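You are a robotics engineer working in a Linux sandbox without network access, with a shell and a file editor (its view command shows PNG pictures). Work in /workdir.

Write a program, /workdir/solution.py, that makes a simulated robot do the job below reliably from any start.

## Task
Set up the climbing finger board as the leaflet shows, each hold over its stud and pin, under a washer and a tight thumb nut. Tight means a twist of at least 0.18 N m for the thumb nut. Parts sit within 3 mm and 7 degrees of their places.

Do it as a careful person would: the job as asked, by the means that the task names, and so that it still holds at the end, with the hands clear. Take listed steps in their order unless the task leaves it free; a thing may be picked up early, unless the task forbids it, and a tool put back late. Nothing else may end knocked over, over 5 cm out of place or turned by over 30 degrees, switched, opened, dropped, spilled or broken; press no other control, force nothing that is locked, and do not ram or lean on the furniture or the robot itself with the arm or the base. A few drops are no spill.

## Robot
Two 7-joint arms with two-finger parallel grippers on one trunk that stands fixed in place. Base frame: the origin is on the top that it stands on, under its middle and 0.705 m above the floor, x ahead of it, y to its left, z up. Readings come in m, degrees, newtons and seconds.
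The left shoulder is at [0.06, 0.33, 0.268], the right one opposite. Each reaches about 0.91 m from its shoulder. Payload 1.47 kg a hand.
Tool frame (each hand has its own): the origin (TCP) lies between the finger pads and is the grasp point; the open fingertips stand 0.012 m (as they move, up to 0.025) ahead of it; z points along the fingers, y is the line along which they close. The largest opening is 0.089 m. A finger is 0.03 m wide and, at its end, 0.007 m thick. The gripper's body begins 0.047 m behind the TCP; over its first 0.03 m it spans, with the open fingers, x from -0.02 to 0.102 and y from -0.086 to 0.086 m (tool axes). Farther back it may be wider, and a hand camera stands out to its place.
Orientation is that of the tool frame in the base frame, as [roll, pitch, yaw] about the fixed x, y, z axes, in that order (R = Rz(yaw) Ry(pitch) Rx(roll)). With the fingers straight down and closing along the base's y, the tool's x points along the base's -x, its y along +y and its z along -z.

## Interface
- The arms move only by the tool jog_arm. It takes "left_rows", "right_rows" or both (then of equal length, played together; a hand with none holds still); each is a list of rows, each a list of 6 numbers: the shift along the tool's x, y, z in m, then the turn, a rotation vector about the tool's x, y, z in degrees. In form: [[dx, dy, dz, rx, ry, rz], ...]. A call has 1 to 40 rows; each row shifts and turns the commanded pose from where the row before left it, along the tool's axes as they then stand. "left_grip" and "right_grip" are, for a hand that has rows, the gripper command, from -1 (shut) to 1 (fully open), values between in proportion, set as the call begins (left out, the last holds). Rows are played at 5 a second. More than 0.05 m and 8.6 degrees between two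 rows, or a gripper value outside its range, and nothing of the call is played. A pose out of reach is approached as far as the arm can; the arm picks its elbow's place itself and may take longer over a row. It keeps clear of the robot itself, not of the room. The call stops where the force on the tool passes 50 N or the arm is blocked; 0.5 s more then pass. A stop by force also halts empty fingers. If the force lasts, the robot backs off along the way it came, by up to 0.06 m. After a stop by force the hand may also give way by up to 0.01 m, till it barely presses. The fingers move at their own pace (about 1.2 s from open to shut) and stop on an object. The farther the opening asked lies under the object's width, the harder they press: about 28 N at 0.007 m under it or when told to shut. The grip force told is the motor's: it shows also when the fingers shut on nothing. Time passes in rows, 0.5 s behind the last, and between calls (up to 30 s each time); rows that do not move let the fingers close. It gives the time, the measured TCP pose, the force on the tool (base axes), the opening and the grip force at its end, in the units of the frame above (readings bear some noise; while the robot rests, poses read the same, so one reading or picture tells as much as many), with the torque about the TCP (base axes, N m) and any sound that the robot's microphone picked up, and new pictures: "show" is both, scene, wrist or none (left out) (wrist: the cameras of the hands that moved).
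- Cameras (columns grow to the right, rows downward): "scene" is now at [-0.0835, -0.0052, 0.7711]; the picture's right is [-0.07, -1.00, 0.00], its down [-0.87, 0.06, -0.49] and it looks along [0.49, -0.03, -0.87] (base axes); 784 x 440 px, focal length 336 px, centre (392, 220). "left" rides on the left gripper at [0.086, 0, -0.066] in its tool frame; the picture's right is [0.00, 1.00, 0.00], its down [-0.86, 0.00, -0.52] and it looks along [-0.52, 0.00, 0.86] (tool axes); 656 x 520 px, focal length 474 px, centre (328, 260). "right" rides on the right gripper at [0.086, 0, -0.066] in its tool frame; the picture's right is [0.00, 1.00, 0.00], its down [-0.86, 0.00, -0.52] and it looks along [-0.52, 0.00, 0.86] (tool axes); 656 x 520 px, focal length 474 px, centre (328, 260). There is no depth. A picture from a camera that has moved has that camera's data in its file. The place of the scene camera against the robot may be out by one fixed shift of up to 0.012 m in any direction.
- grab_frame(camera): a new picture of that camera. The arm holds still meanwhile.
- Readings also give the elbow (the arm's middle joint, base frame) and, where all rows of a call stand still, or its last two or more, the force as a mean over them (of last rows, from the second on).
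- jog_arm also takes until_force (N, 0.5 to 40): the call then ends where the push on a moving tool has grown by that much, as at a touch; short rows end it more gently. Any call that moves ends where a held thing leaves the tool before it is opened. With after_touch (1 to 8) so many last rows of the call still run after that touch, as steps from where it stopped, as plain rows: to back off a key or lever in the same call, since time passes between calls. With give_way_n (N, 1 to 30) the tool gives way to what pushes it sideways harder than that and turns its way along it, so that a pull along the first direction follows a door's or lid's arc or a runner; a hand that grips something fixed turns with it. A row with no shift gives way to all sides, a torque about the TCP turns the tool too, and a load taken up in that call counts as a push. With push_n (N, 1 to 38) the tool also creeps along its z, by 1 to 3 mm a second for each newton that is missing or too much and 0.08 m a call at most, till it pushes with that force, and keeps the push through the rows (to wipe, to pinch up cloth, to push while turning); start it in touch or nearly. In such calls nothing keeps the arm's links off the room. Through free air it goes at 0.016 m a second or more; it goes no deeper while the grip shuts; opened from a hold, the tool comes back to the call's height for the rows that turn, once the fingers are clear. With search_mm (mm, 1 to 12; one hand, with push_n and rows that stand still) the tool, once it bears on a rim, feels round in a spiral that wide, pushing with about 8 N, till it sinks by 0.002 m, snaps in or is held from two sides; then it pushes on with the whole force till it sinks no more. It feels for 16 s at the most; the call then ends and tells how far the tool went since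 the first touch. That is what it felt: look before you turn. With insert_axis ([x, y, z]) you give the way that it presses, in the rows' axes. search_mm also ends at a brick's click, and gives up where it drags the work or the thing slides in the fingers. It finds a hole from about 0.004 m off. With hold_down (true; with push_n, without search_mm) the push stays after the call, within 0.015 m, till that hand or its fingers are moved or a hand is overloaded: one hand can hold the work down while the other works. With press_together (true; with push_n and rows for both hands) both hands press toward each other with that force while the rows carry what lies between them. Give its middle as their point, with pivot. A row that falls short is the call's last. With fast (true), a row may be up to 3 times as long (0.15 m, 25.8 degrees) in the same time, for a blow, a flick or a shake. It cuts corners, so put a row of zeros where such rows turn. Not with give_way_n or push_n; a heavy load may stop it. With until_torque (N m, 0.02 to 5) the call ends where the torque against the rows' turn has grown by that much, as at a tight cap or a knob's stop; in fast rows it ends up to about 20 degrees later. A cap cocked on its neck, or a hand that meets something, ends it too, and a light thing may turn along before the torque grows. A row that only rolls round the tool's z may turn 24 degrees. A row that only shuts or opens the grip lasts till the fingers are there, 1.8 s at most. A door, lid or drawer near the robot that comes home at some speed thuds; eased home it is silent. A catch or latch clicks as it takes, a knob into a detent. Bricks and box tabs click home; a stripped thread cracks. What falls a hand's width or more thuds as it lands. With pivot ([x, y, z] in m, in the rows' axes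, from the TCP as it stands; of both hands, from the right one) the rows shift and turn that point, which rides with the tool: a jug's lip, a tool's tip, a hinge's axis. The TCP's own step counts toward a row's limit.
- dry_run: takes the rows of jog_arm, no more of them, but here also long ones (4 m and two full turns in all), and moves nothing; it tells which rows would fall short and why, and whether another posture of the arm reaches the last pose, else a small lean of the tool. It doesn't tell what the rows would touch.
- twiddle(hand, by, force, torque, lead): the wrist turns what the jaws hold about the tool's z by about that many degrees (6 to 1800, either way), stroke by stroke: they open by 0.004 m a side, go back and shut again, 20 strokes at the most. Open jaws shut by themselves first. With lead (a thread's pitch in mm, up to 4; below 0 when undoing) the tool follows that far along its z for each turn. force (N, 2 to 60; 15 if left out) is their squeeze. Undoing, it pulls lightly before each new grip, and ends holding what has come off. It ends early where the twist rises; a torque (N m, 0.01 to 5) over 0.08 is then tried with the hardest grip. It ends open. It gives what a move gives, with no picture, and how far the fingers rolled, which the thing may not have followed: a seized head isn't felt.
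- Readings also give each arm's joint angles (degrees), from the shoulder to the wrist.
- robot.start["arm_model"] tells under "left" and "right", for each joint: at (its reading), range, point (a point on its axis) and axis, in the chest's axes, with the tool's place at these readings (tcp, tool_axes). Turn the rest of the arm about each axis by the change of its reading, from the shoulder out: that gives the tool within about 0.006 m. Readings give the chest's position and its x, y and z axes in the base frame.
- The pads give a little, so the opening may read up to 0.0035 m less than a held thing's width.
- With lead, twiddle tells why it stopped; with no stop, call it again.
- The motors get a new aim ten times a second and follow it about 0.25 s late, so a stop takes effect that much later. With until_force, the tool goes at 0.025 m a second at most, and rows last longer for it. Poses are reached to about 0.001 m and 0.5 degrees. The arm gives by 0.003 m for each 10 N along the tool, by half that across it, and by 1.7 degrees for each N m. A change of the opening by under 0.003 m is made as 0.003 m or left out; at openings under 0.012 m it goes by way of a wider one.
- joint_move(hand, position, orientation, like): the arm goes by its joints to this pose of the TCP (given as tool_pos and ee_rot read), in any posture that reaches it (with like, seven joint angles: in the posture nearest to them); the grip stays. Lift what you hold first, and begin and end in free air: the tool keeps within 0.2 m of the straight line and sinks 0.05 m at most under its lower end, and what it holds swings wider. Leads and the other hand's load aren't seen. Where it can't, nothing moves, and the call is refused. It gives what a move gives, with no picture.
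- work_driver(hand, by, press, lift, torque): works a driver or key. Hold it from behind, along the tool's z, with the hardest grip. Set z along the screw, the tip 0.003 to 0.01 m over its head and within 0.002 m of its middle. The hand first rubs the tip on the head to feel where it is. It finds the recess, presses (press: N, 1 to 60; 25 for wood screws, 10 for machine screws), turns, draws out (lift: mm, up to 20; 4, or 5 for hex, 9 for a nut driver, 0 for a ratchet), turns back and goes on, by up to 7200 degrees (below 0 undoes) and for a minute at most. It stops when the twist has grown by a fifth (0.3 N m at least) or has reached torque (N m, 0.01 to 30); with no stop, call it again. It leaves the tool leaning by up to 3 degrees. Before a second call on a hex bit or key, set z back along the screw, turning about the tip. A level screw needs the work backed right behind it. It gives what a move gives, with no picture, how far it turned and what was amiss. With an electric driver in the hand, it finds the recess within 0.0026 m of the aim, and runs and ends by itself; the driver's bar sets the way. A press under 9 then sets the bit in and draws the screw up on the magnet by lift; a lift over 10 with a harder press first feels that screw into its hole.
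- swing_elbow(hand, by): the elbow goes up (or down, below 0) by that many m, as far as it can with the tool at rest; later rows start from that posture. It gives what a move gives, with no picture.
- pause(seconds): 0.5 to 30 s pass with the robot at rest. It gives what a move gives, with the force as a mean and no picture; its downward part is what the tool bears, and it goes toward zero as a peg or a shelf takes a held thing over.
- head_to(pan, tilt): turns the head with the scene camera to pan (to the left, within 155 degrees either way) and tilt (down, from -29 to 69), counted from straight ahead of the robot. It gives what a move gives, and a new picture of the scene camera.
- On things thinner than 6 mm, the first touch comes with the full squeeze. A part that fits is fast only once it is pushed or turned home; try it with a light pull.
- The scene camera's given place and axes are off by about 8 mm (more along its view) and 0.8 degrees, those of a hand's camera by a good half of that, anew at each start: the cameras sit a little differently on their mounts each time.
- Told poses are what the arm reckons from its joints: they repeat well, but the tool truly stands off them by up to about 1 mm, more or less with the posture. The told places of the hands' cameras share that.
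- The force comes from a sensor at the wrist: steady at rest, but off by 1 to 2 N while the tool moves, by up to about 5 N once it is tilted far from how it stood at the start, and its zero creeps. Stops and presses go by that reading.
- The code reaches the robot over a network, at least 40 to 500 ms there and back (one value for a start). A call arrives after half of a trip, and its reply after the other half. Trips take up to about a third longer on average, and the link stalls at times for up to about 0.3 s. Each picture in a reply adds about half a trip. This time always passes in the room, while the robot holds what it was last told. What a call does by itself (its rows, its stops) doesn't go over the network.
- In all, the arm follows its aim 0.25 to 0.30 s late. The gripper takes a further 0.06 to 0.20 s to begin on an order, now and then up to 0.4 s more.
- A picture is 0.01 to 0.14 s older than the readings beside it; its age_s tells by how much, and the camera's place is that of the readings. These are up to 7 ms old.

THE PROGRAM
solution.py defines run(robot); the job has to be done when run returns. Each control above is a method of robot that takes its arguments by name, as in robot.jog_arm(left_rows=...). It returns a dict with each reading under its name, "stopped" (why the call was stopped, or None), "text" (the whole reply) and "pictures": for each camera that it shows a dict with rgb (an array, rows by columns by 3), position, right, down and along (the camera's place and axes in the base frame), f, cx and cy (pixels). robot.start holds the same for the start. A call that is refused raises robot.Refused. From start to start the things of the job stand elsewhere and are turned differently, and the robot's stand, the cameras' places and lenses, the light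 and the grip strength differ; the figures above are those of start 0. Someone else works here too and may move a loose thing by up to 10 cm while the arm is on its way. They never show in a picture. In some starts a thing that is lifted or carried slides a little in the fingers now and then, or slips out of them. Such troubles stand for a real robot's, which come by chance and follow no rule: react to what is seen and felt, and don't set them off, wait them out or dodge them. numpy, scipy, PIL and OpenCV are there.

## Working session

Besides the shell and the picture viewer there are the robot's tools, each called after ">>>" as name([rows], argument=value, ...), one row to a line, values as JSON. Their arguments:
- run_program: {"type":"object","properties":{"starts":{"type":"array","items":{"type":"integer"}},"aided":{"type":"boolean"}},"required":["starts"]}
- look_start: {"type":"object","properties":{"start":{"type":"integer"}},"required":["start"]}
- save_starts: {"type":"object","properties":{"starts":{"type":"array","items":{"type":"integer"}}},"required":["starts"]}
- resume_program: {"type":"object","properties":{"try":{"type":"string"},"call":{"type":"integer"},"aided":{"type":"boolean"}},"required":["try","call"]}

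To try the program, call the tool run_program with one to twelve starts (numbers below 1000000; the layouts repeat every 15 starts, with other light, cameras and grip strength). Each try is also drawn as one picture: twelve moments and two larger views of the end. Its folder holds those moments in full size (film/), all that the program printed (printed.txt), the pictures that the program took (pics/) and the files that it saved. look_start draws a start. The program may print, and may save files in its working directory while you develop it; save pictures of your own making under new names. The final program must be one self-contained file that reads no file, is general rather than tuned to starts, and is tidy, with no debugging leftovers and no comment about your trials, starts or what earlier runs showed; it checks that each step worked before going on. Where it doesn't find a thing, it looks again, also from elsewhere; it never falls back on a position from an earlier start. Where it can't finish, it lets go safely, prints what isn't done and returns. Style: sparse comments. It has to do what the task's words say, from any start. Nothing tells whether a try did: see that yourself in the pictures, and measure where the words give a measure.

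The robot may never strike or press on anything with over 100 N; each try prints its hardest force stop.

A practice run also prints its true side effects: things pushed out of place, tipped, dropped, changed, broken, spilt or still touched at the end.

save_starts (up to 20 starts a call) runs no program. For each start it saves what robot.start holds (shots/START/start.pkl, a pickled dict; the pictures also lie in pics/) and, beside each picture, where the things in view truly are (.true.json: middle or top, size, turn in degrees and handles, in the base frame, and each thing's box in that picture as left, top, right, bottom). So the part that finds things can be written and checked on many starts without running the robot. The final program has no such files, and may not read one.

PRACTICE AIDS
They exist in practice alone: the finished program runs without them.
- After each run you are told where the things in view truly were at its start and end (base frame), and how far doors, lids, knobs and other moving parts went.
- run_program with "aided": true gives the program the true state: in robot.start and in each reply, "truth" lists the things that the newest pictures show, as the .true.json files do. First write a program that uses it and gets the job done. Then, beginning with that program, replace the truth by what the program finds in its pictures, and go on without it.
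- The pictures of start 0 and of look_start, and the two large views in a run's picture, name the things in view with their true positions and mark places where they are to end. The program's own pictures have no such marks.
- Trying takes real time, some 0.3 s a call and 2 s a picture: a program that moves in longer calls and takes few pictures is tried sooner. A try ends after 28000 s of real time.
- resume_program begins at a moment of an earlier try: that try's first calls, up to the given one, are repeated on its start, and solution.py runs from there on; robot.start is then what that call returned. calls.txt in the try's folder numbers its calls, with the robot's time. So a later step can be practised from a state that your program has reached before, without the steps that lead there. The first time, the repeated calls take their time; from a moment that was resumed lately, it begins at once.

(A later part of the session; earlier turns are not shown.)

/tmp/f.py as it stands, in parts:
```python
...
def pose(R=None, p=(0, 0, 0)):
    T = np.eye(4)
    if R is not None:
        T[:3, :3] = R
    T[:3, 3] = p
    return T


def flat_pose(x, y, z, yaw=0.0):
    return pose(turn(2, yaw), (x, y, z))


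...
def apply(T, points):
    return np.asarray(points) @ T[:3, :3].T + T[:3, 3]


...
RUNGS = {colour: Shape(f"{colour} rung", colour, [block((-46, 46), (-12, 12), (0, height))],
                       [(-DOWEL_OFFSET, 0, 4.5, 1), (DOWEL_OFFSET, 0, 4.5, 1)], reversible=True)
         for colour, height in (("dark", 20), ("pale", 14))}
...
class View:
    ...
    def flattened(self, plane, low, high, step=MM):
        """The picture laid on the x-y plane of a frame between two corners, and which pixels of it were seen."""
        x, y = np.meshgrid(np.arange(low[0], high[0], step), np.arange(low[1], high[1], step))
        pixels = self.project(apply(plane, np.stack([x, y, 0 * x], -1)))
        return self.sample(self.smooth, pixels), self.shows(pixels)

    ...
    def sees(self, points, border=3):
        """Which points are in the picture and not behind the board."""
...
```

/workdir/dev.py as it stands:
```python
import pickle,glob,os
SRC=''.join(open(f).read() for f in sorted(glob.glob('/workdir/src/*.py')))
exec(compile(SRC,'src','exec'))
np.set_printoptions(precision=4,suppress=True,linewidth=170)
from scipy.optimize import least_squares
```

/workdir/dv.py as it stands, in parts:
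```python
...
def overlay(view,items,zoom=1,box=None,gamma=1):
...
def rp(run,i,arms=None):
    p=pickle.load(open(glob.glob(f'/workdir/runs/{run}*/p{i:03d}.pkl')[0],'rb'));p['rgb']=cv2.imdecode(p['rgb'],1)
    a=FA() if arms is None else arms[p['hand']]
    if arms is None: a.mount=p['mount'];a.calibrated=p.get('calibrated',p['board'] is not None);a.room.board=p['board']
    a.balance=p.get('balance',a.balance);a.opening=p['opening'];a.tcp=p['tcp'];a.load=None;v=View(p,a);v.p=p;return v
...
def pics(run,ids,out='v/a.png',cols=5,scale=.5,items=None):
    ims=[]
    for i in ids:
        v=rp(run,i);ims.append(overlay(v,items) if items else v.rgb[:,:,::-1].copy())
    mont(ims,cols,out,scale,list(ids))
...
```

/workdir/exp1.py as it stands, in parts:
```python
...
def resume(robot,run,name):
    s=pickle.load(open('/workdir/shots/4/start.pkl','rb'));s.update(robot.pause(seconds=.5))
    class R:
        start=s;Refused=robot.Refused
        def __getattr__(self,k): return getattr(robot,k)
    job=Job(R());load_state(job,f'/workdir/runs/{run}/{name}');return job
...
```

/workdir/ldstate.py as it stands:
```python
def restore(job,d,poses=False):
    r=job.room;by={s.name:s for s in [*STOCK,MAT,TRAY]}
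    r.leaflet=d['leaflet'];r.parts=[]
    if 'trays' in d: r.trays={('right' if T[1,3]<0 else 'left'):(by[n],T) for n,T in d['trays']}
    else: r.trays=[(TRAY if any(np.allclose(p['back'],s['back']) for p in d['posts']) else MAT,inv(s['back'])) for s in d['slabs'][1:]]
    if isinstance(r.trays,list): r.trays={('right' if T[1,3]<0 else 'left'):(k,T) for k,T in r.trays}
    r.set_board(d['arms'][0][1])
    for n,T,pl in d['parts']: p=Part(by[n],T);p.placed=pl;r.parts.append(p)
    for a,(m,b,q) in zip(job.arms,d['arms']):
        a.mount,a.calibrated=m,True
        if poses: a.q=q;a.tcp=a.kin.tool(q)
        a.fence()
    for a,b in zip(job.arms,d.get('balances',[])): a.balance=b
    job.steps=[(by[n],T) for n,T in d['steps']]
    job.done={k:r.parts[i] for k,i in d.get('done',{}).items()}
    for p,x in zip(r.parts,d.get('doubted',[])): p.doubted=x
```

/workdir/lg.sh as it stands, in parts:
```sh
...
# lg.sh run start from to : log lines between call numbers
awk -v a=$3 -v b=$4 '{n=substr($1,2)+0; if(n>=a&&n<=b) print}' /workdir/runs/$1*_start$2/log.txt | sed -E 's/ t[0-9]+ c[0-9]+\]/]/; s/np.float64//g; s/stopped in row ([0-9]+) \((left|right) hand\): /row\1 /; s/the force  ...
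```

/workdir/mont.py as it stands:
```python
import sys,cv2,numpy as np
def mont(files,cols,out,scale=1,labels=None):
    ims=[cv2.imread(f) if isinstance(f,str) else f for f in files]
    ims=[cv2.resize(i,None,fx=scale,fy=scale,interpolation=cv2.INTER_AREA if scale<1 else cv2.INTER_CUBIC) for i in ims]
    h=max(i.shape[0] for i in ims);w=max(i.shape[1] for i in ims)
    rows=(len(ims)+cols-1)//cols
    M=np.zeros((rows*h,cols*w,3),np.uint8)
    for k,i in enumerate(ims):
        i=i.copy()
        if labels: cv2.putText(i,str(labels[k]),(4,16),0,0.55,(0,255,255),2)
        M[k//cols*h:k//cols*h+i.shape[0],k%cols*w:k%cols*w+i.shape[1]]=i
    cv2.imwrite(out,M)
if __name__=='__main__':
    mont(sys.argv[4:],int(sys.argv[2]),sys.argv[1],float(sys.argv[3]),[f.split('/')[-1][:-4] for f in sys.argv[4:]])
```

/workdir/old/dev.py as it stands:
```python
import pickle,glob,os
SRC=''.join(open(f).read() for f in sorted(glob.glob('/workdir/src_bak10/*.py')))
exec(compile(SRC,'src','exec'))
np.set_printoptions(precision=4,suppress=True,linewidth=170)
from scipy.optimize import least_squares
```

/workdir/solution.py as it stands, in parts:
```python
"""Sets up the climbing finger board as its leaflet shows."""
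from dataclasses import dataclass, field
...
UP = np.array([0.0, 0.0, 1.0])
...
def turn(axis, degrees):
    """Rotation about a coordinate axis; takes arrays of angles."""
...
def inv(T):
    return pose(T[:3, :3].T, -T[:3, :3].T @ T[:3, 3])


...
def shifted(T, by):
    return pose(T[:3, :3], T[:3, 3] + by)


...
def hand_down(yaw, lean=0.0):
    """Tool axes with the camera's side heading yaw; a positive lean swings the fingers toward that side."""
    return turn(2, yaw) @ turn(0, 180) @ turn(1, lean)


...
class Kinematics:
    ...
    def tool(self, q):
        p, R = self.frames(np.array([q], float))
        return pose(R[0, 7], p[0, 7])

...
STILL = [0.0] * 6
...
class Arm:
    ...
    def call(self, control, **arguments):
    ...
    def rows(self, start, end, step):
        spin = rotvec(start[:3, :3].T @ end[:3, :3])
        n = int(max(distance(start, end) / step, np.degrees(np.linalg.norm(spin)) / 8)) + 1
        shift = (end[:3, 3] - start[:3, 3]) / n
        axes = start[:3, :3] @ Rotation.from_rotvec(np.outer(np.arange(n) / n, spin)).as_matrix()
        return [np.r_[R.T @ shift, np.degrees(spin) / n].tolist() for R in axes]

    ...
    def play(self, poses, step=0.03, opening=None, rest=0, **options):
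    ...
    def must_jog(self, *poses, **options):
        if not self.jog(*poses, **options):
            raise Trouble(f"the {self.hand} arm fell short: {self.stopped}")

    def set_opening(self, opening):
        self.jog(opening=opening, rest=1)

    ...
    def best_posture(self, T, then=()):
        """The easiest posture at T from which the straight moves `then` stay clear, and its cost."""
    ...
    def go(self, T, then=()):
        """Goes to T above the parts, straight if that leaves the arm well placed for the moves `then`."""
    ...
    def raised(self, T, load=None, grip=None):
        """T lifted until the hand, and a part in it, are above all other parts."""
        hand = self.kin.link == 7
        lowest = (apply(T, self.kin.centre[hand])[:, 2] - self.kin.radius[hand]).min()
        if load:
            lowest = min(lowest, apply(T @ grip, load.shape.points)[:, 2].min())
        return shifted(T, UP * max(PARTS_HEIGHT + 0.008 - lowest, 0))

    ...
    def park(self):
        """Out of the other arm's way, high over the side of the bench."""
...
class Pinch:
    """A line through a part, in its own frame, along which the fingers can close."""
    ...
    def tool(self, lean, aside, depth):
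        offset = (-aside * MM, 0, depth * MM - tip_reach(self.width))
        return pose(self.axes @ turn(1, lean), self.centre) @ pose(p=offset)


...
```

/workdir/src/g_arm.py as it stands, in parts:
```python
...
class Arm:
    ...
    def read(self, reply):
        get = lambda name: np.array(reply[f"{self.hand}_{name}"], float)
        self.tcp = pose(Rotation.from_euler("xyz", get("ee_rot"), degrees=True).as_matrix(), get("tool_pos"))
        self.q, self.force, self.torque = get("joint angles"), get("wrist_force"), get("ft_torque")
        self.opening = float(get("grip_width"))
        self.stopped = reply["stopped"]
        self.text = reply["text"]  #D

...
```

```bash
cd /workdir; sed -n '/^RUNGS/,/^$/p' src/c_shapes.py; cat src/c_shapes.py | sed -n 60,142p
```

```text
RUNGS = {colour: Shape(f"{colour} rung", colour, [block((-46, 46), (-12, 12), (0, height))],
                       [(-DOWEL_OFFSET, 0, 4.5, 1), (DOWEL_OFFSET, 0, 4.5, 1)], reversible=True)
         for colour, height in (("dark", 20), ("pale", 14))}
WASHER = Shape("washer", "any", [lathe([(10.45, 0), (10.87, 0.4), (10.87, 3.6), (10.45, 4)])], [(0, 0, 5.15, 0)],
               round=True, reversible=True, shiny=True)
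NUT = Shape("thumb nut", "black",
            [lathe([(14.2, 4.5), (14.7, 5), (14.7, 15.5), (14.4, 16)], circle(1, 6) @ turn(2, a)) for a in (0, 30)]
            + [lathe([(8, 0), (8.5, 0.5), (8.5, 5)])], [(0, 0, 4.5, 0)], round=True)
PEG = Shape("peg", "purple", [lathe([(10.9, 0), (12.4, 1.5), (12.4, 68.5), (10.9, 70)])], round=True, reversible=True)

                if other is not hull:
                    walls = np.cross(np.roll(other, -1, 0) - other, other - eye)
                    shown &= ((P - eye) @ walls.T).max(1) > 0
            found.append((P[shown], N[shown]))
        return found

    def rims(self, eye, spacing):
        """Like outline, for the visible rims of the holes."""
        face, inward = (self.height, -1) if eye[2] > self.height else (0.0, 1)
        found = []
        for x, y, radius, chamfer in np.array(self.holes) * MM:
            centre = np.array([x, y, face])
            if (eye[2] - face) * -inward < 0.3 * np.linalg.norm(eye - centre):
                continue
            out = circle(1, int(max(2 * np.pi * radius / spacing, 16)))
            P = centre + out * radius + UP * inward * chamfer
            through = P + (eye - P) * (chamfer / np.abs(eye[2] - P[:, 2:]))
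            behind = np.linalg.norm(through - centre, axis=1) > radius + chamfer
            P[behind] = centre + out[behind] * (radius + chamfer)
            N = unit(np.cross(np.cross(UP, out), P - eye))
            found.append((P, N * np.sign((N * out).sum(1))[:, None]))
        return found

    def brim(self, eye, spacing):
        """Like outline, for the near edge of a shiny disc's face, which shows better than its silhouette."""
        radius, face = self.points[:, 0].max() - 0.25 * MM, self.height * (eye[2] > self.height)
        out = circle(1, int(2 * np.pi * radius / spacing) + 8)
        P = out * radius + UP * face
        near = (out * unit(eye - P)).sum(1) > 0.3
        N = unit(np.cross(np.cross(UP, out), P - eye))
        return P[near], (N * np.sign((N * out).sum(1))[:, None])[near]

    def edges(self, eye, spacing):
        """Groups of edge points with their normals and what lies inside them."""
        found = [(*edge, self.colour) for edge in self.outline(eye, spacing)] if self.colour else []
        found += [(*edge, "bore" if self.shiny else "hole") for edge in self.rims(eye, spacing / 2)]
        found += [(*self.brim(eye, spacing), "any")] if self.shiny else []
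        return found + [edge for post in self.posts for edge in post.edges(eye, spacing)]


def post(profile, x, y, colour="post", holes=()):
    return Shape("post", colour, [lathe(profile, circle(1, 20), (x, y, 0))], list(holes))


BOARD_TOP, DOWEL_TOP, STUD_TOP = 26 * MM, 38 * MM, 66 * MM
PEG_HOLES = [(x, y) for y in (-34, -80) for x in (-40, 0, 40)]
STUDS = [(-112, 50, 90), (112, 55, 180), (-112, -58, 0), (112, -50, -90)]    # with the heading of the pin
DOWEL_ROWS = (78, 26)
PIN_OFFSET, DOWEL_OFFSET = 21, 28
BOARD = Shape("board", None, [block((-160, 160), (-110, 110), (0, 26))], [(x, y, 13, 1.5) for x, y in PEG_HOLES],
              [post([(4, 26), (4, 65), (3, 66)], x, y) for x, y, _ in STUDS]
              + [post([(2.5, 26), (2.5, 33.7), (1, 35.3)], *(x, y) + PIN_OFFSET * turn(2, a)[:2, 0])
                 for x, y, a in STUDS]
              + [post([(4, 26), (4, 37), (3, 38)], x, y) for y in DOWEL_ROWS for x in (-DOWEL_OFFSET, DOWEL_OFFSET)])

PEDESTALS = [(x, -123, 16) for x in (-87.5, -29.2, 29.2, 87.5)]
MAT = Shape("mat", "any", [block((-121, 121), (-168.5, 168.5), (0, 8.5))])
TRAY = Shape("tray", "any", MAT.bodies, posts=(
    [post([(18, 9), (18, 17)], x, 82, None, [(x, 82, 13, 0)]) for x in (-75, 0, 75)]
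    + [post([(radius, 9), (radius, top)], x, y, None)
       for x, y, z in PEDESTALS for radius, top in ((7.5, z), (3.5, z + 8))]))
LEAFLET = Shape("leaflet", "white",
                [np.array([(x, y, z) for x in (-210, 210) for y, z in ((0, 5.5), (151, 265))]) * MM])

HOLD_FORMS = {
    "red": (0.72, (30.68, 4.9, 2.93, 3.4, 0.91, 0.42, 0.51)),
    "blue": (0.7, (30.02, 4.3, 7.19, 1.92, 1.5, 0.57, 0.38)),
    "yellow": (0.78, (29.15, 7.66, 2.65, 0.44, 0.3, -0.16, -0.12)),
    "green": (0.71, (29.19, 1.77, 8.95, 1.88, 2.21, 1.2, 0.76)),
}
HOLDS = {colour: Shape(f"{colour} hold", colour, [pebble(*form)], [(0, 0, 4.5, 1), (PIN_OFFSET, 0, 3, 1)])
         for colour, form in HOLD_FORMS.items()}
RUNGS = {colour: Shape(f"{colour} rung", colour, [block((-46, 46), (-12, 12), (0, height))],
                       [(-DOWEL_OFFSET, 0, 4.5, 1), (DOWEL_OFFSET, 0, 4.5, 1)], reversible=True)
         for colour, height in (("dark", 20), ("pale", 14))}
WASHER = Shape("washer", "any", [lathe([(10.45, 0), (10.87, 0.4), (10.87, 3.6), (10.45, 4)])], [(0, 0, 5.15, 0)],
               round=True, reversible=True, shiny=True)
NUT = Shape("thumb nut", "black",
            [lathe([(14.2, 4.5), (14.7, 5), (14.7, 15.5), (14.4, 16)], circle(1, 6) @ turn(2, a)) for a in (0, 30)]
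            + [lathe([(8, 0), (8.5, 0.5), (8.5, 5)])], [(0, 0, 4.5, 0)], round=True)
PEG = Shape("peg", "purple", [lathe([(10.9, 0), (12.4, 1.5), (12.4, 68.5), (10.9, 70)])], round=True, reversible=True)
```

```bash
cd /workdir; cat m90.py; sed -n 484,500p runs/037_start107/log.txt | cut -c1-250; cat > m107.py <<'E'
exec(open('dv.py').read())
run=sys.argv[1];ims=[];lab=[]
for i in range(int(sys.argv[2]),int(sys.argv[3])):
    v=rp(run,i);B=v.p['board']
    if not v.sees(apply(B,(0,0.026,0.04)),5) and not v.sees(apply(B,(0.04,0.026,0.04)),5) and not v.sees(apply(B,(-0.04,0.026,0.04)),5): continue
    im,ok=v.flattened(B@pose(p=(0,0,0.04)),np.array([-0.07,0.0]),np.array([0.07,0.1]),0.0006)
    im=np.ascontiguousarray(np.nan_to_num(im)[::-1,:,::-1].astype(np.uint8));im[~ok[::-1]]//=3
    for x in (-0.046,0.046): cv2.line(im,(int((x+0.07)/0.0006),0),(int((x+0.07)/0.0006),300),(0,255,0))
    ims.append(im);lab.append(i)
mont(ims,6,'v/a.png',1,lab)
E
python m107.py 037_start107 28 147
```

```text
import json,glob,cv2,numpy as np,sys
from mont import mont
run=sys.argv[1];lo,hi=int(sys.argv[2]),int(sys.argv[3]);ims=[];lab=[]
c=np.array([.36,.145,.046]);ax=np.array([1,1,0])/2**.5;ay=np.array([-1,1,0])/2**.5
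for f in sorted(glob.glob(f'runs/{run}/pics/*_*.png')):
    n=int(f.split('/')[-1][:3])
    if not lo<=n<=hi or 'scene' in f: continue
    j=json.load(open(f[:-4]+'.json'))
    if not ims and n==lo: print(j)
    g=lambda *k:np.array(next(j[x] for x in k if x in j))
    p,r,d,a=g('position'),g('right'),g('down'),g('along','looks_along')
    u,v=np.meshgrid(np.arange(-.09,.09,.00075),np.arange(.035,-.075,-.00075))
    P=c+u[...,None]*ax+v[...,None]*ay-p-(v<-.022)[...,None]*np.array([0,0,.006])
    z=P@a;x=(j['cx']+j['f']*(P@r)/z).astype(np.float32);y=(j['cy']+j['f']*(P@d)/z).astype(np.float32)
    if ((x>0)&(x<656)&(y>0)&(y<440)&(z>0)).mean()<.22: continue
    ims.append(cv2.remap(cv2.imread(f),x,y,cv2.INTER_LINEAR));lab.append(n)
mont(ims[:48],5,"v/a.png",1.25,lab)
print(lab)
[725 p143 t1749 c101] seen_at pale rung p[2.5 -0.2 -1.1] r[-0.1 -0.0 -0.1] sc 0.46 h 0.11 seen 1.00
[725 p143 t1749 c102] seen_at peg p[0.0 0.8 -0.1] r[0.2 0.1 -1.4] sc 0.95 h 0.95 seen 0.68
[725 p143 t1749 c102] seen_at peg p[0.2 0.8 -0.3] r[0.3 -0.2 2.0] sc 0.92 h 0.92 seen 0.67
[725 p143 t1749 c102] seen_at peg p[-0.2 0.3 -0.4] r[0.0 -0.1 -2.0] sc 0.94 h 0.94 seen 0.67
[725 p143 t1749 c102] STEP 1
[731 p146 t1755 c102] board p[413.6 92.7 -0.2] r[0.0 -0.0 45.0] sc 0.83 seen 0.95
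[731 p146 t1755 c103] look_around [0.4  0.11 0.03] 3 [] 17
[731 p146 t1755 c103] PLAN pale rung True left cost 1.1 p[400.5 116.1 53.7] r[180.0 0.0 44.9] -> p[395.2 111.0 53.7] r[-180.0 -0.0 45.0] open 38
[733 p147 t1759 c103] track pale rung p[400.9 116.3 26.0] r[0.0 -0.0 45.0] sc 0.81 h 0.97 seen 1.00 last 0.82 moved 0.5 turn 0.2
[735 p148 t1762 c103] track pale rung p[401.2 116.7 26.8] r[0.0 -0.6 44.9] sc 0.78 h 0.99 seen 1.00 last 0.77 moved 0.8 turn 0.7
[737 p148 t1766 c103] closed 24.1 of 24.0 F [-2.3  1.3  1.1] p[0.2 -0.1 0.1] r[0.2 -0.0 -0.1]
[738 p148 t1767 c103]    left jog_arm {'until_force': 6} | stopped in row 2 (left hand): the force on the tool changed by as much as was asked; the commanded p | left joints allow a turn about the tool's z of: [300.0, -90.0] ~ F [-4.1  2.1  2.8] z54.
[739 p148 t1768 c103]    left jog_arm {'until_force': 6} | stopped in row 3 (left hand): the force on the tool changed by as much as was asked; the commanded p | left joints allow a turn about the tool's z of: [300.0, -90.0] ~ F [-4.3  1.8  1.1] z54.
[740 p148 t1769 c103]    left jog_arm {'until_force': 6} | stopped in row 2 (left hand): the force on the tool changed by as much as was asked; the commanded p | left joints allow a turn about the tool's z of: [300.0, -90.0] ~ F [-5.2  2.3  2.1] z54.
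[740 p148 t1769 c103] lifted [-4.6  2.6  0.9]
[743 p148 t1774 c103] TROUBLE the pale rung does not come free
[751 p151 t1782 c104] board p[412.8 93.1 -0.2] r[0.0 -0.1 45.2] sc 0.81 seen 0.90
```

View /workdir/v/a.png

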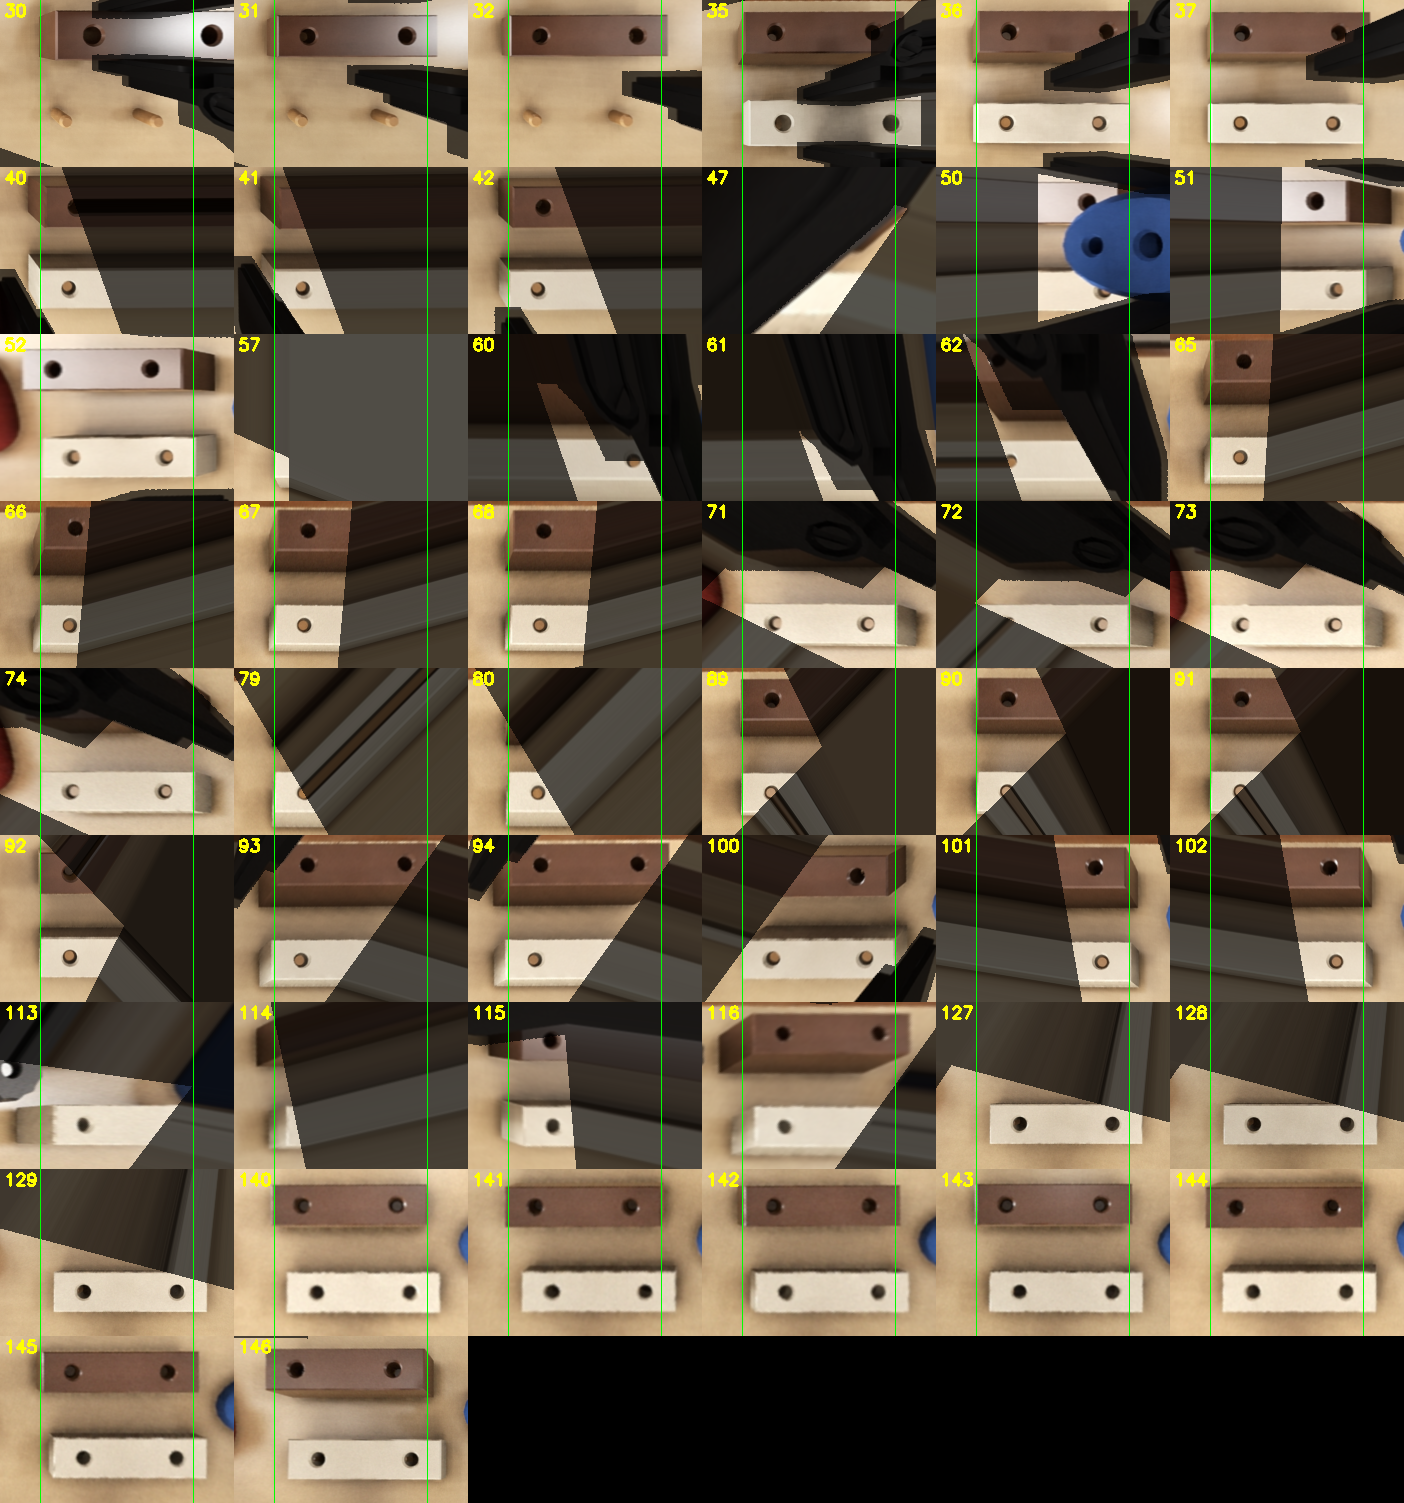

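```bash
cd /workdir; sed -n 333,424p runs/037_start107/log.txt | grep -vE "hemmed|swing_elbow" | cut -c1-190 | sed "s/{'by': \([0-9]*\), 'lead': 1.25, 'torque': 0.27}/\1/; s/the twist at the wrist rose to the torque asked for/TQ/"; echo; for f in runs/0*/log.txt; do grep -H "seen_at.*rung" $f | tail -n +3 | awk '{for(i=1;i<=NF;i++) if($i=="sc" && ($(i+1)<0.6 || $(i+3)<0.5)) print}' ; done | cut -c1-160 | head -30; grep -l "seen_at" runs/0*/log.txt | wc -l
```

```text
[506 p103 t1080 c74] STEP 12
[507 p103 t1085 c76] PLAN thumb nut True left cost 4.2 p[780.4 157.7 31.9] r[-177.1 -18.3 -35.3] -> p[378.6 -28.7 90.6] r[180.0 -30.0 -30.0] open 42
[511 p104 t1092 c76] track thumb nut p[775.7 162.6 1.7] r[10.9 6.1 12.0] sc 0.95 h 1.00 seen 1.00 last 0.94 moved 0.8 turn 0.8
[519 p105 t1100 c76] track thumb nut p[775.0 163.1 1.7] r[13.5 9.0 12.9] sc 0.89 h 0.98 seen 1.00 last 0.87 moved 0.4 turn 3.9
[524 p105 t1106 c76] closed 29.0 of 28.4 F [ 0.4 -0.2 -0.2] p[0.2 0.3 -0.1] r[0.2 -0.1 0.0]
[526 p105 t1108 c76] lifted [-0.6 -0.3 -0.1]
[536 p106 t1119 c77] in hand thumb nut [-0.3  -0.21  0.01] [ 0.02 -3.1   0.07] sc 0.51 h 0.52 seen 0.76 open 29.0
[536 p106 t1119 c77] in hand thumb nut [ 0.65 -0.02 -0.79] [ 1.16 -8.84  0.8 ] sc 0.67 h 0.56 seen 0.80 open 29.0
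[536 p106 t1119 c77] board p[415.2 92.7 0.6] r[0.0 -0.0 45.6] sc 0.96 seen 0.29
[538 p106 t1122 c77] aimed p[0.4 0.8 -0.6] r[0.2 -0.0 0.8]
[540 p106 t1125 c77]    left jog_arm {'until_force': 5} | stopped in row 6 (left hand): the force on the tool changed by as much as was asked; the commanded p | left joints allow a turn abou
[540 p106 t1125 c77] left 4.9 F [ 0.3 -0.1 -0.1] p[378.7 -27.0 65.0] r[0.2 -0.0 15.8]
[540 p106 t1125 c77] feel [-0.3  0.4  0.9] tw 0.000 [378.66 -27.    64.98]
[541 p106 t1126 c77] feel [-0.6  1.3  3.5] tw 0.000 [378.66 -27.1   64.98]
[542 p106 t1128 c77] feel [ 0.5 -0.2  4.3] tw 0.000 [378.63 -27.1   64.99]
[543 p106 t1129 c77] feel [-0.9  1.9  5.9] tw 0.000 [378.56 -27.21  64.98]
[544 p106 t1131 c77] feel [-0.8  0.1  5. ] tw 0.000 [378.49 -27.17  64.99]
[545 p106 t1132 c77] feel [-0.8  0.3  1.4] tw 0.000 [377.79 -26.87  64.29]
[546 p106 t1134 c77] feel [-1.5 -1.9  2.3] tw 0.000 [376.32 -25.98  62.88]
[547 p106 t1135 c77] feel [-1.3 -1.8  1.5] tw 0.000 [376.01 -26.18  62.58]
[548 p106 t1136 c77] feel [-0.1  0.1  0.4] tw 0.000 [376.26 -27.1   60.98]
[549 p106 t1138 c77]    left jog_arm {'until_force': 5} | stopped in row 2 (left hand): the force on the tool changed by as much as was asked; the commanded p | left joints allow a turn abou
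[549 p106 t1138 c77] left -1.2 F [ 0.8 -0.6 -1.8] p[376.5 -26.8 58.9] r[0.2 0.1 15.8]
[553 p108 t1140 c78] board p[414.8 93.0 0.3] r[0.0 -0.1 45.6] sc 0.95 seen 0.36
[553 p108 t1140 c78] seen_at thumb nut p[-0.1 0.4 0.9] r[1.5 0.0 -2.4] sc 0.88 h 0.80 seen 1.00
[556 p109 t1150 c79] board p[414.5 91.8 -1.0] r[-0.0 -0.0 45.7] sc 0.91 seen 0.27
[557 p109 t1153 c79] straddle right [ 80.4   8.7 -37.3 134.2   9.2  39.2 -51.6] p[378.6 -29.0 87.0] r[-179.6 -0.3 88.0] [ 0.33 -1.45 -2.15]
[558 p109 t1186 c79]    right twiddle 600 | None | fingers rolled: 600.0 strokes: 4 F [0.3 0.9 0.8] z86.0
[558 p109 t1186 c79] turned 600 of 2160 [112.2  19.7 -69.1 133.3  27.6  43.1 175.3] gap 41.0 p[376.2 -28.6 86.0] r[179.9 -0.2 -152.0]
[559 p109 t1237 c79]    right twiddle 600 | None | fingers rolled: 600.0 strokes: 5 F [0.1 1.1 0.6] z84.0
[559 p109 t1237 c79] turned 1200 of 2160 [ 76.1   8.4 -32.4 134.8   7.1  38.2  70.5] gap 41.0 p[376.0 -28.3 84.0] r[-179.9 -0.1 -32.1]
[560 p109 t1279 c79]    right twiddle 600 | None | fingers rolled: 600.0 strokes: 5 F [0.2 0.3 1. ] z81.2
[560 p109 t1279 c79] turned 1800 of 2160 [ 75.9   9.2 -32.2 134.3   8.3  38.7 129.7] gap 41.0 p[375.9 -27.7 81.2] r[179.5 -0.1 -92.2]
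[561 p109 t1316 c79]    right twiddle 600 | TQ | fingers rolled: 369.0 strokes: 4 stopped: ~ F [0.2 0.7
[562 p109 t1330 c79]    right twiddle 120 | TQ | fingers rolled: 18.0 strokes: 2 stopped: ~ F [0.3 0.7 
[562 p109 t1330 c79] turned 2187 of 2160 [ 77.2   9.2 -33.3 134.8   8.4  37.8 103.5] gap 41.0 p[374.8 -27.9 79.5] r[179.9 0.1 -65.9]
[566 p111 t1333 c80] board p[413.6 91.9 -0.2] r[0.1 -0.1 45.2] sc 0.89 seen 0.49
[566 p111 t1333 c80] seen_at thumb nut p[-0.3 0.2 -0.1] r[0.8 0.1 12.6] sc 0.77 h 0.78 seen 1.00
[566 p111 t1333 c80] STEP 13
[567 p111 t1337 c90] PLAN thumb nut False left cost 9.3 p[828.2 216.1 34.9] r[-166.5 -27.2 -41.9] -> p[241.6 -68.1 37.4] r[-170.8 -65.2 6.4] open 42
[570 p112 t1352 c90] track thumb nut p[824.3 225.4 8.4] r[10.5 50.4 -32.0] sc 0.87 h 0.99 seen 1.00 last 0.87 moved 0.6 turn 2.8
[577 p113 t1359 c91] track thumb nut p[824.0 225.1 8.2] r[8.8 49.6 -33.0] sc 0.82 h 0.91 seen 1.00 last 0.80 moved 0.4 turn 1.4
[583 p113 t1366 c91] closed 29.0 of 28.4 F [ 0.2 -0.4  0.1] p[0.1 -0.7 -0.0] r[0.1 -0.1 0.0]
[586 p113 t1370 c91] lifted [ 0.  -0.3 -0.5]
[599 p114 t1388 c91] in hand thumb nut [-0.11  0.31  0.08] [-0.22  2.18 -0.88] sc 0.86 h 0.86 seen 0.70 open 29.0
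[614 p117 t1417 c91] look_around [ 0.25 -0.06  0.02] 3 [] 17
[614 p117 t1417 c92] PLAN thumb nut True right cost 1.1 p[251.0 -65.8 37.1] r[178.8 -2.3 173.7] -> p[528.0 136.0 87.7] r[179.9 0.0 180.0] open 42
[616 p118 t1419 c92] track thumb nut p[249.8 -65.1 9.0] r[0.0 -0.0 8.9] sc 0.82 h 0.99 seen 1.00 last 0.83 moved 0.5 turn 2.6
[618 p119 t1423 c92] track thumb nut p[249.6 -65.1 9.0] r[0.0 -0.0 8.5] sc 0.81 h 0.99 seen 1.00 last 0.80 moved 0.2 turn 0.5
[620 p119 t1426 c92] closed 29.0 of 28.4 F [0.5 0.8 0.7] p[-0.1 0.1 0.3] r[0.1 -0.1 -0.0]
[621 p119 t1429 c92] lifted [-0.2  0.1 -0.4]
[627 p120 t1437 c92] in hand thumb nut [ 0.28 -0.19 -0.46] [-0.18 -1.77 -0.19] sc 0.78 h 0.89 seen 0.71 open 29.0
[627 p120 t1437 c92] board p[413.2 91.3 -0.2] r[-0.0 0.1 45.0] sc 0.89 seen 0.26

runs/037_start107/log.txt:[725 p143 t1749 c101] seen_at pale rung p[2.5 -0.2 -1.1] r[-0.1 -0.0 -0.1] sc 0.46 h 0.11 seen 1.00
90
```

```bash
cd /workdir; python - <<'E'
exec(open('dv.py').read())
pics('037_start107',[102,105,106,107,108,109,110,111,112,113],cols=5,scale=.45)
import re
for run in ('037_start107','034_start90'):
    calls=[l.split() for l in open(f'runs/{run}/calls.txt')]
    g=[int(c[0]) for c in calls if c[-1]=='grab_frame']
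    p=sorted(int(f.split('/')[-1][:-4].split('_')[0]) for f in glob.glob(f'runs/{run}/pics/*.png'));p=[x for x in p if x>0]
    print(run,len(g),len(p));last=0;lc=0
    for a,b in zip(g,p):
        if b-a!=last and 400<a<660: print('  ',lc,a,'+%d'%(b-a-last),''.join({'jog_arm':'j','joint_move':'M','twiddle':'T','swing_elbow':'s'}.get(c[-1],'?') for c in calls if lc<int(c[0])<a))
        last=b-a;lc=a
E
```

```text
037_start107 203 203
   394 410 +1 jjjjjjjjjjjjMMj
   424 432 +1 jjjjMMj
   446 454 +4 jTTTTTj
   479 490 +1 jjjjjjjjjj
   496 504 +3 jTTTTTj
   536 552 +1 jjjjjjjjjjjjjjj
   556 564 +2 jTTTTTj
   566 570 +1 jjM
   616 618 +1 j
   636 644 +2 jTTTTTj
034_start90 192 192
   395 402 +1 jjjjMj
   414 422 +5 jTTTTTj
   445 449 +1 jMM
   449 457 +2 jTTTTTj
   465 474 +1 jjjjMMMj
   481 485 +1 MMj
   485 493 +2 jTTTTTj
   527 534 +1 jjjjjj
   539 547 +2 jTTTTTj
   577 593 +1 jjjjjjjjjjjjjMj
   642 644 +1 j
```

View /workdir/v/a.png

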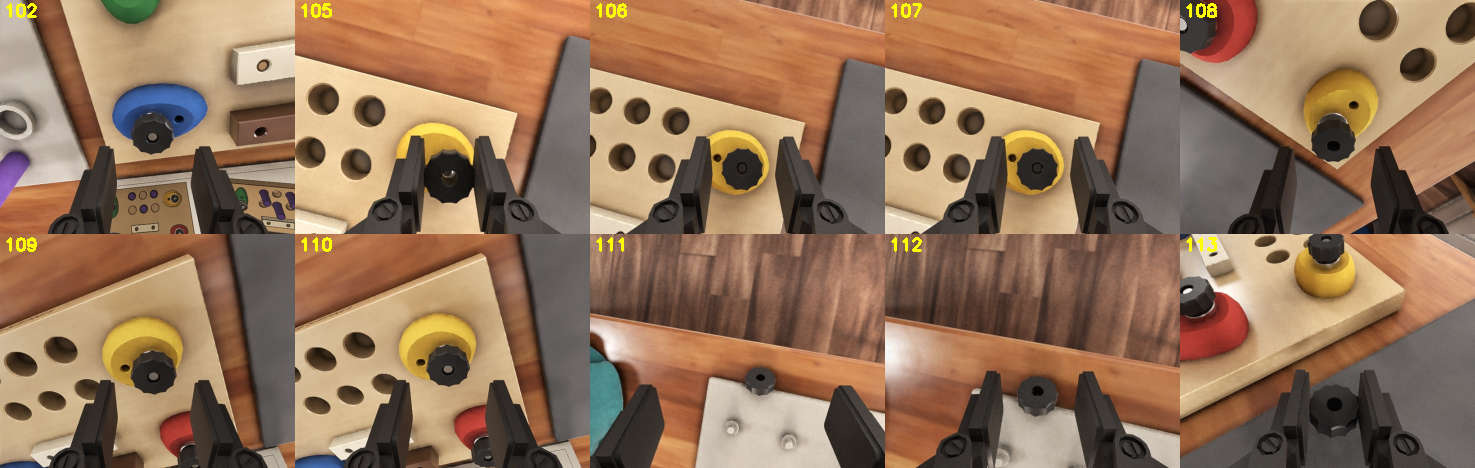

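```bash
cd /workdir; python - <<'E'
exec(open('dv.py').read())
ims=[];ids=[102,105,107,108,109,110]
for i in ids:
    v=rp('037_start107',i);B=v.p['board']
    ims.append(overlay(v,[(RUNGS['pale'],B@flat_pose(0,.026,.026))]))
mont(ims,3,'v/a.png',.8,ids)
E
```

```text
(no output)
```

View /workdir/v/a.png

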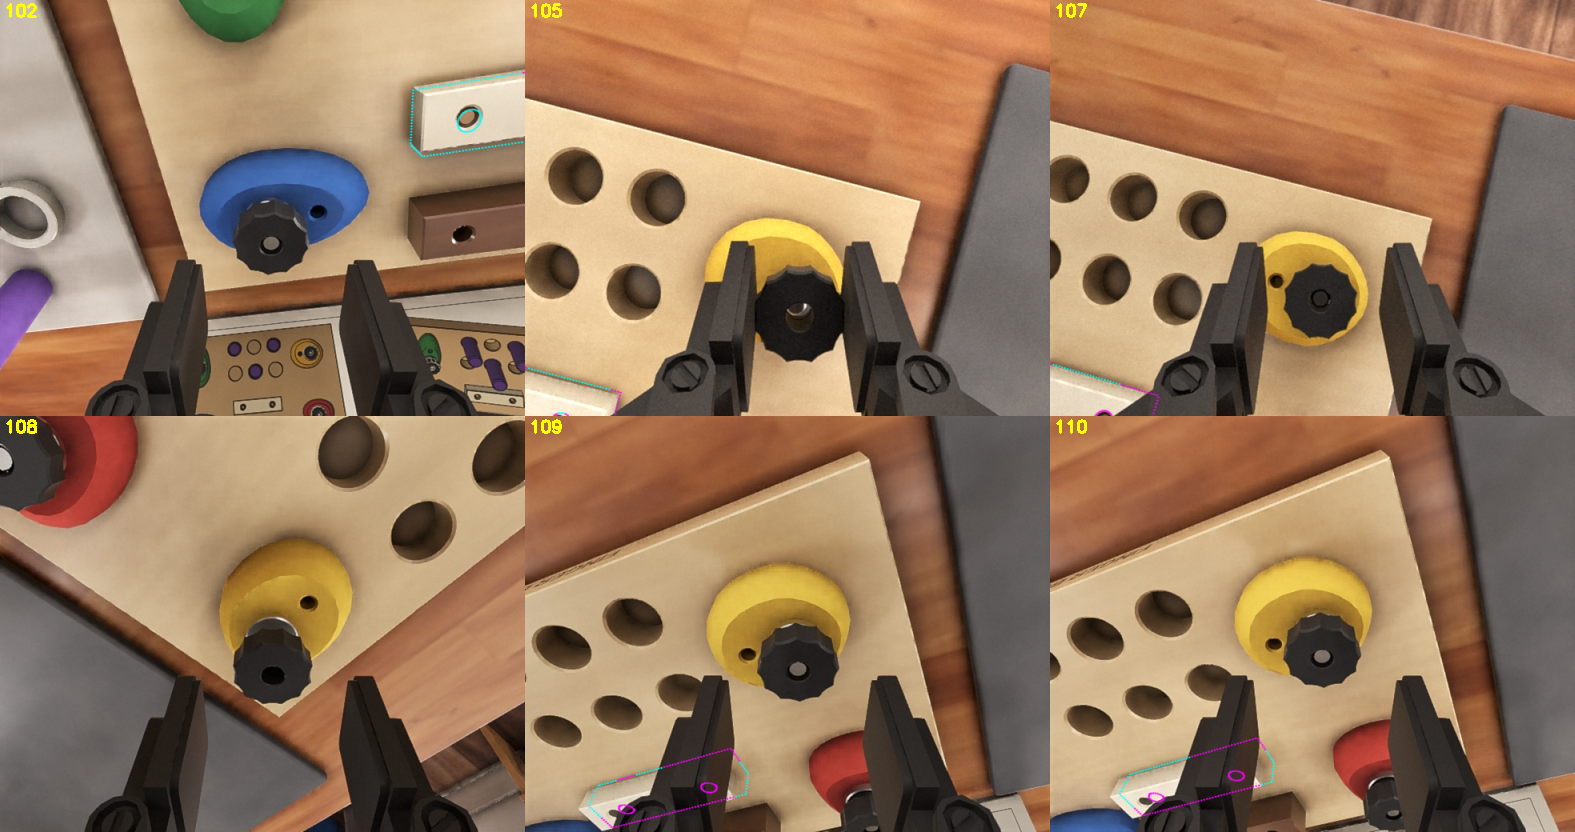

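```bash
cd /workdir; cat exp1.py; grep -n "STEP [123]$" runs/037_start102/log.txt; grep -c "not where it was" runs/037*/log.txt; grep -h "TROUBLE\|SLIP\|refused leg\|REFUSED" runs/037*/log.txt | grep -v "does not come free" | cut -c1-170; for f in runs/037*/log.txt; do echo $f $(grep -c joint_move $(dirname $f)/calls.txt); done
```

```text
exec(open('/workdir/dev.py').read());exec(open('/workdir/hook.py').read())
def resume(robot,run,name):
    s=pickle.load(open('/workdir/shots/4/start.pkl','rb'));s.update(robot.pause(seconds=.5))
    class R:
        start=s;Refused=robot.Refused
        def __getattr__(self,k): return getattr(robot,k)
    job=Job(R());load_state(job,f'/workdir/runs/{run}/{name}');return job
def run(robot):
    job=resume(robot,'022_start47','state13.pkl');arm=job.arms[1]
    np.set_printoptions(precision=1,suppress=True,linewidth=200)
    def say(t): print('%-28s'%t,arm.q,'gap %.1f'%(arm.gaps(arm.q[None],True)[0]*1e3),show(arm.tcp),'t%.1f'%_NOW[0],'LEANT'*('leant' in arm.text),arm.stopped or '')
    say('start');T0=arm.tcp
    arm.play([shifted(T0,UP*.02)]);say('up 20');T1=arm.tcp
    for n in (1,3,5): arm.play([],rest=n);say(f'rest {n}')
    arm.call('swing_elbow',hand='left',by=.03);say('swing');print(arm.text[-400:])
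    arm.play([],rest=1);say('rest 1')
    arm.play([],rest=5);say('rest 5')
    arm.play([],rest=1,opening=.02);say('close')
    arm.play([],rest=1,opening=.042);say('open')
    for step,uf in ((.02,None),(.003,None),(.02,6),(.003,6)):
        o={'until_force':uf} if uf else {}
        arm.call('swing_elbow',hand='left',by=.03);say('swing')
        arm.play([shifted(T1,-UP*.012)],step=step,**o);say(f'down {step} {uf}')
        arm.play([T1],step=step,**o);say(f'up {step} {uf}')
    def jm(T,q1):
        Q=arm.kin.postures(T,np.arange(-171,172,.25));Q=Q[np.abs(Q-arm.q).max(1)<30];q=Q[np.abs(Q[:,0]-q1).argmin()]
        try: arm.call('joint_move',hand='left',position=T[:3,3].tolist(),orientation=Rotation.from_matrix(T[:3,:3]).as_euler('xyz',degrees=True).tolist(),like=q.tolist());say(f'jm {q1}');print('   want',q,show(T))
        except Refusal as e: print('refused',q1,e)
    for q1 in (174.5,173.5,172,174): jm(T1,q1)
    for dz in (.01,.02,.03,.04): jm(shifted(T1,-UP*dz),174)
    arm.play([],rest=1,opening=.035);say('close')
    arm.play([],rest=1,opening=.042);say('open')
    jm(T1,174)
40:[111 p33 t205 c48] STEP 1
53:[136 p38 t255 c53] STEP 2
66:[160 p43 t300 c54] STEP 3
runs/037_start102/log.txt:0
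runs/037_start103/log.txt:0
runs/037_start104/log.txt:0
runs/037_start105/log.txt:2
runs/037_start106/log.txt:3
runs/037_start107/log.txt:0
runs/037_start108/log.txt:1
runs/037_start109/log.txt:1
runs/037_start110/log.txt:0
runs/037_start111/log.txt:0
runs/037_start112/log.txt:0
runs/037_start113/log.txt:1
[476 p100 t1145 c80] REFUSED joint_move was refused: it found no way there; nothing moved
[476 p100 t1145 c80] refused leg 2 [127.   -5.1 -96.1 131.8  -2.9  35.7 144.9] [111.05  21.46 -65.6  123.4   25.64  50.25 150.  ] p[375.2 -27.3 121.1] r[180.0 0.1 120.0] 
[534 p108 t1286 c91] REFUSED joint_move was refused: it found no way there; nothing moved
[534 p108 t1286 c91] refused leg 2 [ 134.7  -15.4 -118.6  126.   -18.7   26.8  145.2] [ 79.2   28.02 -62.16 116.2   30.9   54.01 120.75] p[527.7 137.0 121.6] r[180.0 0.1 
[609 p121 t1557 c99] REFUSED joint_move was refused: it found no way there; nothing moved
[609 p121 t1557 c99] refused leg 2 [ 142.1  -18.7 -112.8  126.8   -4.4   23.1  150.6] [111.34  13.06 -74.6  125.98  23.77  43.37 141.75] p[441.3 11.4 163.7] r[179.8 10.0 
[26 p11 t48 c5] TROUBLE the right camera could not be calibrated
[497 p111 t1269 c95] SLIP jog_arm stopped in row 4 (left hand): the held thing left the tool; the commanded pose is now the measured one 0.0188 p[658.1 500.2 123.3] r[178
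[497 p111 t1269 c95] TROUBLE the thumb nut slipped out of the fingers
[557 p122 t1548 c114] TROUBLE no posture of the left arm reaches [0.66 0.51 0.13]
[653 p141 t1900 c135] SLIP jog_arm stopped in row 3 (left hand): the held thing left the tool; the commanded pose is now the measured one 0.0152 p[532.7 251.5 163.2] r[17
[653 p141 t1900 c135] TROUBLE the peg slipped out of the fingers
[191 p50 t384 c60] TROUBLE the yellow hold is not where it was
[356 p77 t669 c78] REFUSED joint_move was refused: it found no way there; nothing moved
[356 p77 t669 c78] refused leg 2 [ 147.2   -8.3 -111.6  140.6   -7.    13.1    6. ] [121.88  18.55 -72.93 132.42  25.05  34.84   1.5 ] p[379.0 -27.7 118.0] r[-179.9 -10.0
[492 p105 t1255 c90] REFUSED joint_move was refused: it found no way there; nothing moved
[492 p105 t1255 c90] refused leg 2 [ 138.5  -10.6 -106.1  134.5  -13.8   29.6  128.8] [110.78  20.92 -65.58 123.8   25.04  49.92 120.  ] p[376.9 -23.9 121.3] r[179.9 0.0 
[634 p130 t1842 c105] TROUBLE the peg is not where it was
[340 p78 t594 c83] TROUBLE no grasp reaches the washer
[418 p98 t788 c142] TROUBLE no grasp reaches the washer
[428 p102 t808 c148] TROUBLE the washer is not where it was
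[439 p107 t828 c150] TROUBLE the washer is not where it was
[454 p112 t854 c154] TROUBLE the fingers missed the washer
[515 p125 t975 c183] TROUBLE the washer is not where it was
[539 p130 t1014 c192] TROUBLE the fingers missed the washer
[774 p171 t1878 c216] REFUSED joint_move was refused: it found no way there; nothing moved
[774 p171 t1878 c216] refused leg 2 [ 126.9  -17.7 -117.3  126.4  -19.5   22.1  135.5] [ 86.54  12.16 -70.05 129.58  18.12  26.39 121.88] p[570.3 181.9 169.9] r[163.0 12.
[171 p45 t275 c48] SLIP joint_move stopped (right hand): the held thing left the tool; the commanded pose is now the measured one 0.0381 p[292.6 -230.1 160.4] r[-173.0 -2
[171 p45 t275 c48] TROUBLE the blue hold slipped out of the fingers
[361 p77 t542 c63] REFUSED joint_move was refused: it found no way there; nothing moved
[361 p77 t542 c63] refused leg 2 [ 141.8  -13.7 -113.4  136.7  -18.8   14.3   34.6] [120.57  18.18 -70.34 130.94  15.13  37.34  40.5 ] p[374.7 -26.4 118.0] r[-180.0 -10.1
[703 p137 t1720 c99] REFUSED joint_move was refused: it found no way there; nothing moved
[703 p137 t1720 c99] refused leg 2 [ 127.8  -13.8 -112.9  126.8  -17.7   29.1  153. ] [ 95.29  12.23 -72.69 127.39  14.25  33.51 138.75] p[539.8 128.0 172.7] r[168.4 11.7
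[476 p100 t1068 c88] TROUBLE the thumb nut is not where it was
[138 p40 t234 c47] TROUBLE the red hold is not where it was
[647 p132 t1679 c100] REFUSED joint_move was refused: it found no way there; nothing moved
[647 p132 t1679 c100] refused leg 2 [ 127.3  -17.7 -108.7  120.7  -18.4   46.   128. ] [103.68   9.21 -77.16 126.43  13.32  42.12 113.4 ] p[498.6 97.8 174.8] r[171.5 5.3 
[668 p126 t1708 c94] REFUSED joint_move was refused: it found no way there; nothing moved
[668 p126 t1708 c94] refused leg 2 [ 125.7  -13.4 -104.3  133.8   15.    16.7  125. ] [102.05   9.93 -74.67 129.96  35.86  34.98 121.5 ] p[496.5 68.7 163.5] r[179.9 19.9 
[661 p127 t1683 c99] TROUBLE the peg has slid too far in the fingers
[439 p92 t940 c81] TROUBLE the thumb nut is not where it was
runs/037_start102/log.txt 93
runs/037_start103/log.txt 93
runs/037_start104/log.txt 102
runs/037_start105/log.txt 111
runs/037_start106/log.txt 127
runs/037_start107/log.txt 120
runs/037_start108/log.txt 98
runs/037_start109/log.txt 98
runs/037_start110/log.txt 100
runs/037_start111/log.txt 102
runs/037_start112/log.txt 110
runs/037_start113/log.txt 111
```

```bash
cd /workdir; cat > exp2.py <<'E'
exec(open('/workdir/exp1.py').read().split('def run(')[0])
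def run(robot):
    job=resume(robot,'037_start102','state2.pkl');right,left=job.arms;B=job.room.board
    np.set_printoptions(precision=1,suppress=True,linewidth=200)
    def truth():
        t=robot.grab_frame(camera='right').get('truth')
        print('   ',[(x['name'][:4],x['centre'],x['yaw'],x['tilt']) for x in t if 'pale' in x['name'] or x['name']=='finger board'])
    def put(arm,poses,opening):
        T=min(poses,key=lambda T:arm.best_posture(arm.raised(T),[T])[1])
        arm.go(arm.raised(T),[T]);arm.set_opening(opening);arm.must_jog(T,step=.005,until_force=6);return T
    right.park()
    put(left,[B@pose(hand_down(y)@turn(1,l),(0.1705,0.02,0.037)) for y in (90,-90) for l in (0,)],0)
    T=put(right,[B@flat_pose(0,.026,.026)@Pinch(np.array([-.02,0,.007]),hand_down(y),.024,(4,)).tool(0,0,4) for y in (0,180)],.038)
    right.set_opening(0);truth();f0=right.force
    for k in range(26):
        right.call('jog_arm',right_rows=right.rows(right.tcp,shifted(right.tcp,B[:3,0]*.0012),.01)+[STILL]*2)
        F=(right.force-f0)@B[:3,:3]
        print(k,apply(inv(B),right.tcp[:3,3])*1e3,F,right.stopped)
        if k%4==3: truth()
        if abs(F[0])>43 or right.stopped: break
    truth()
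    right.play([shifted(right.tcp,-B[:3,0]*.004)],rest=2);right.set_opening(.038);right.play([shifted(right.tcp,UP*.06)]);truth()
E
cp exp2.py solution.py
```

```text
(no output)
```

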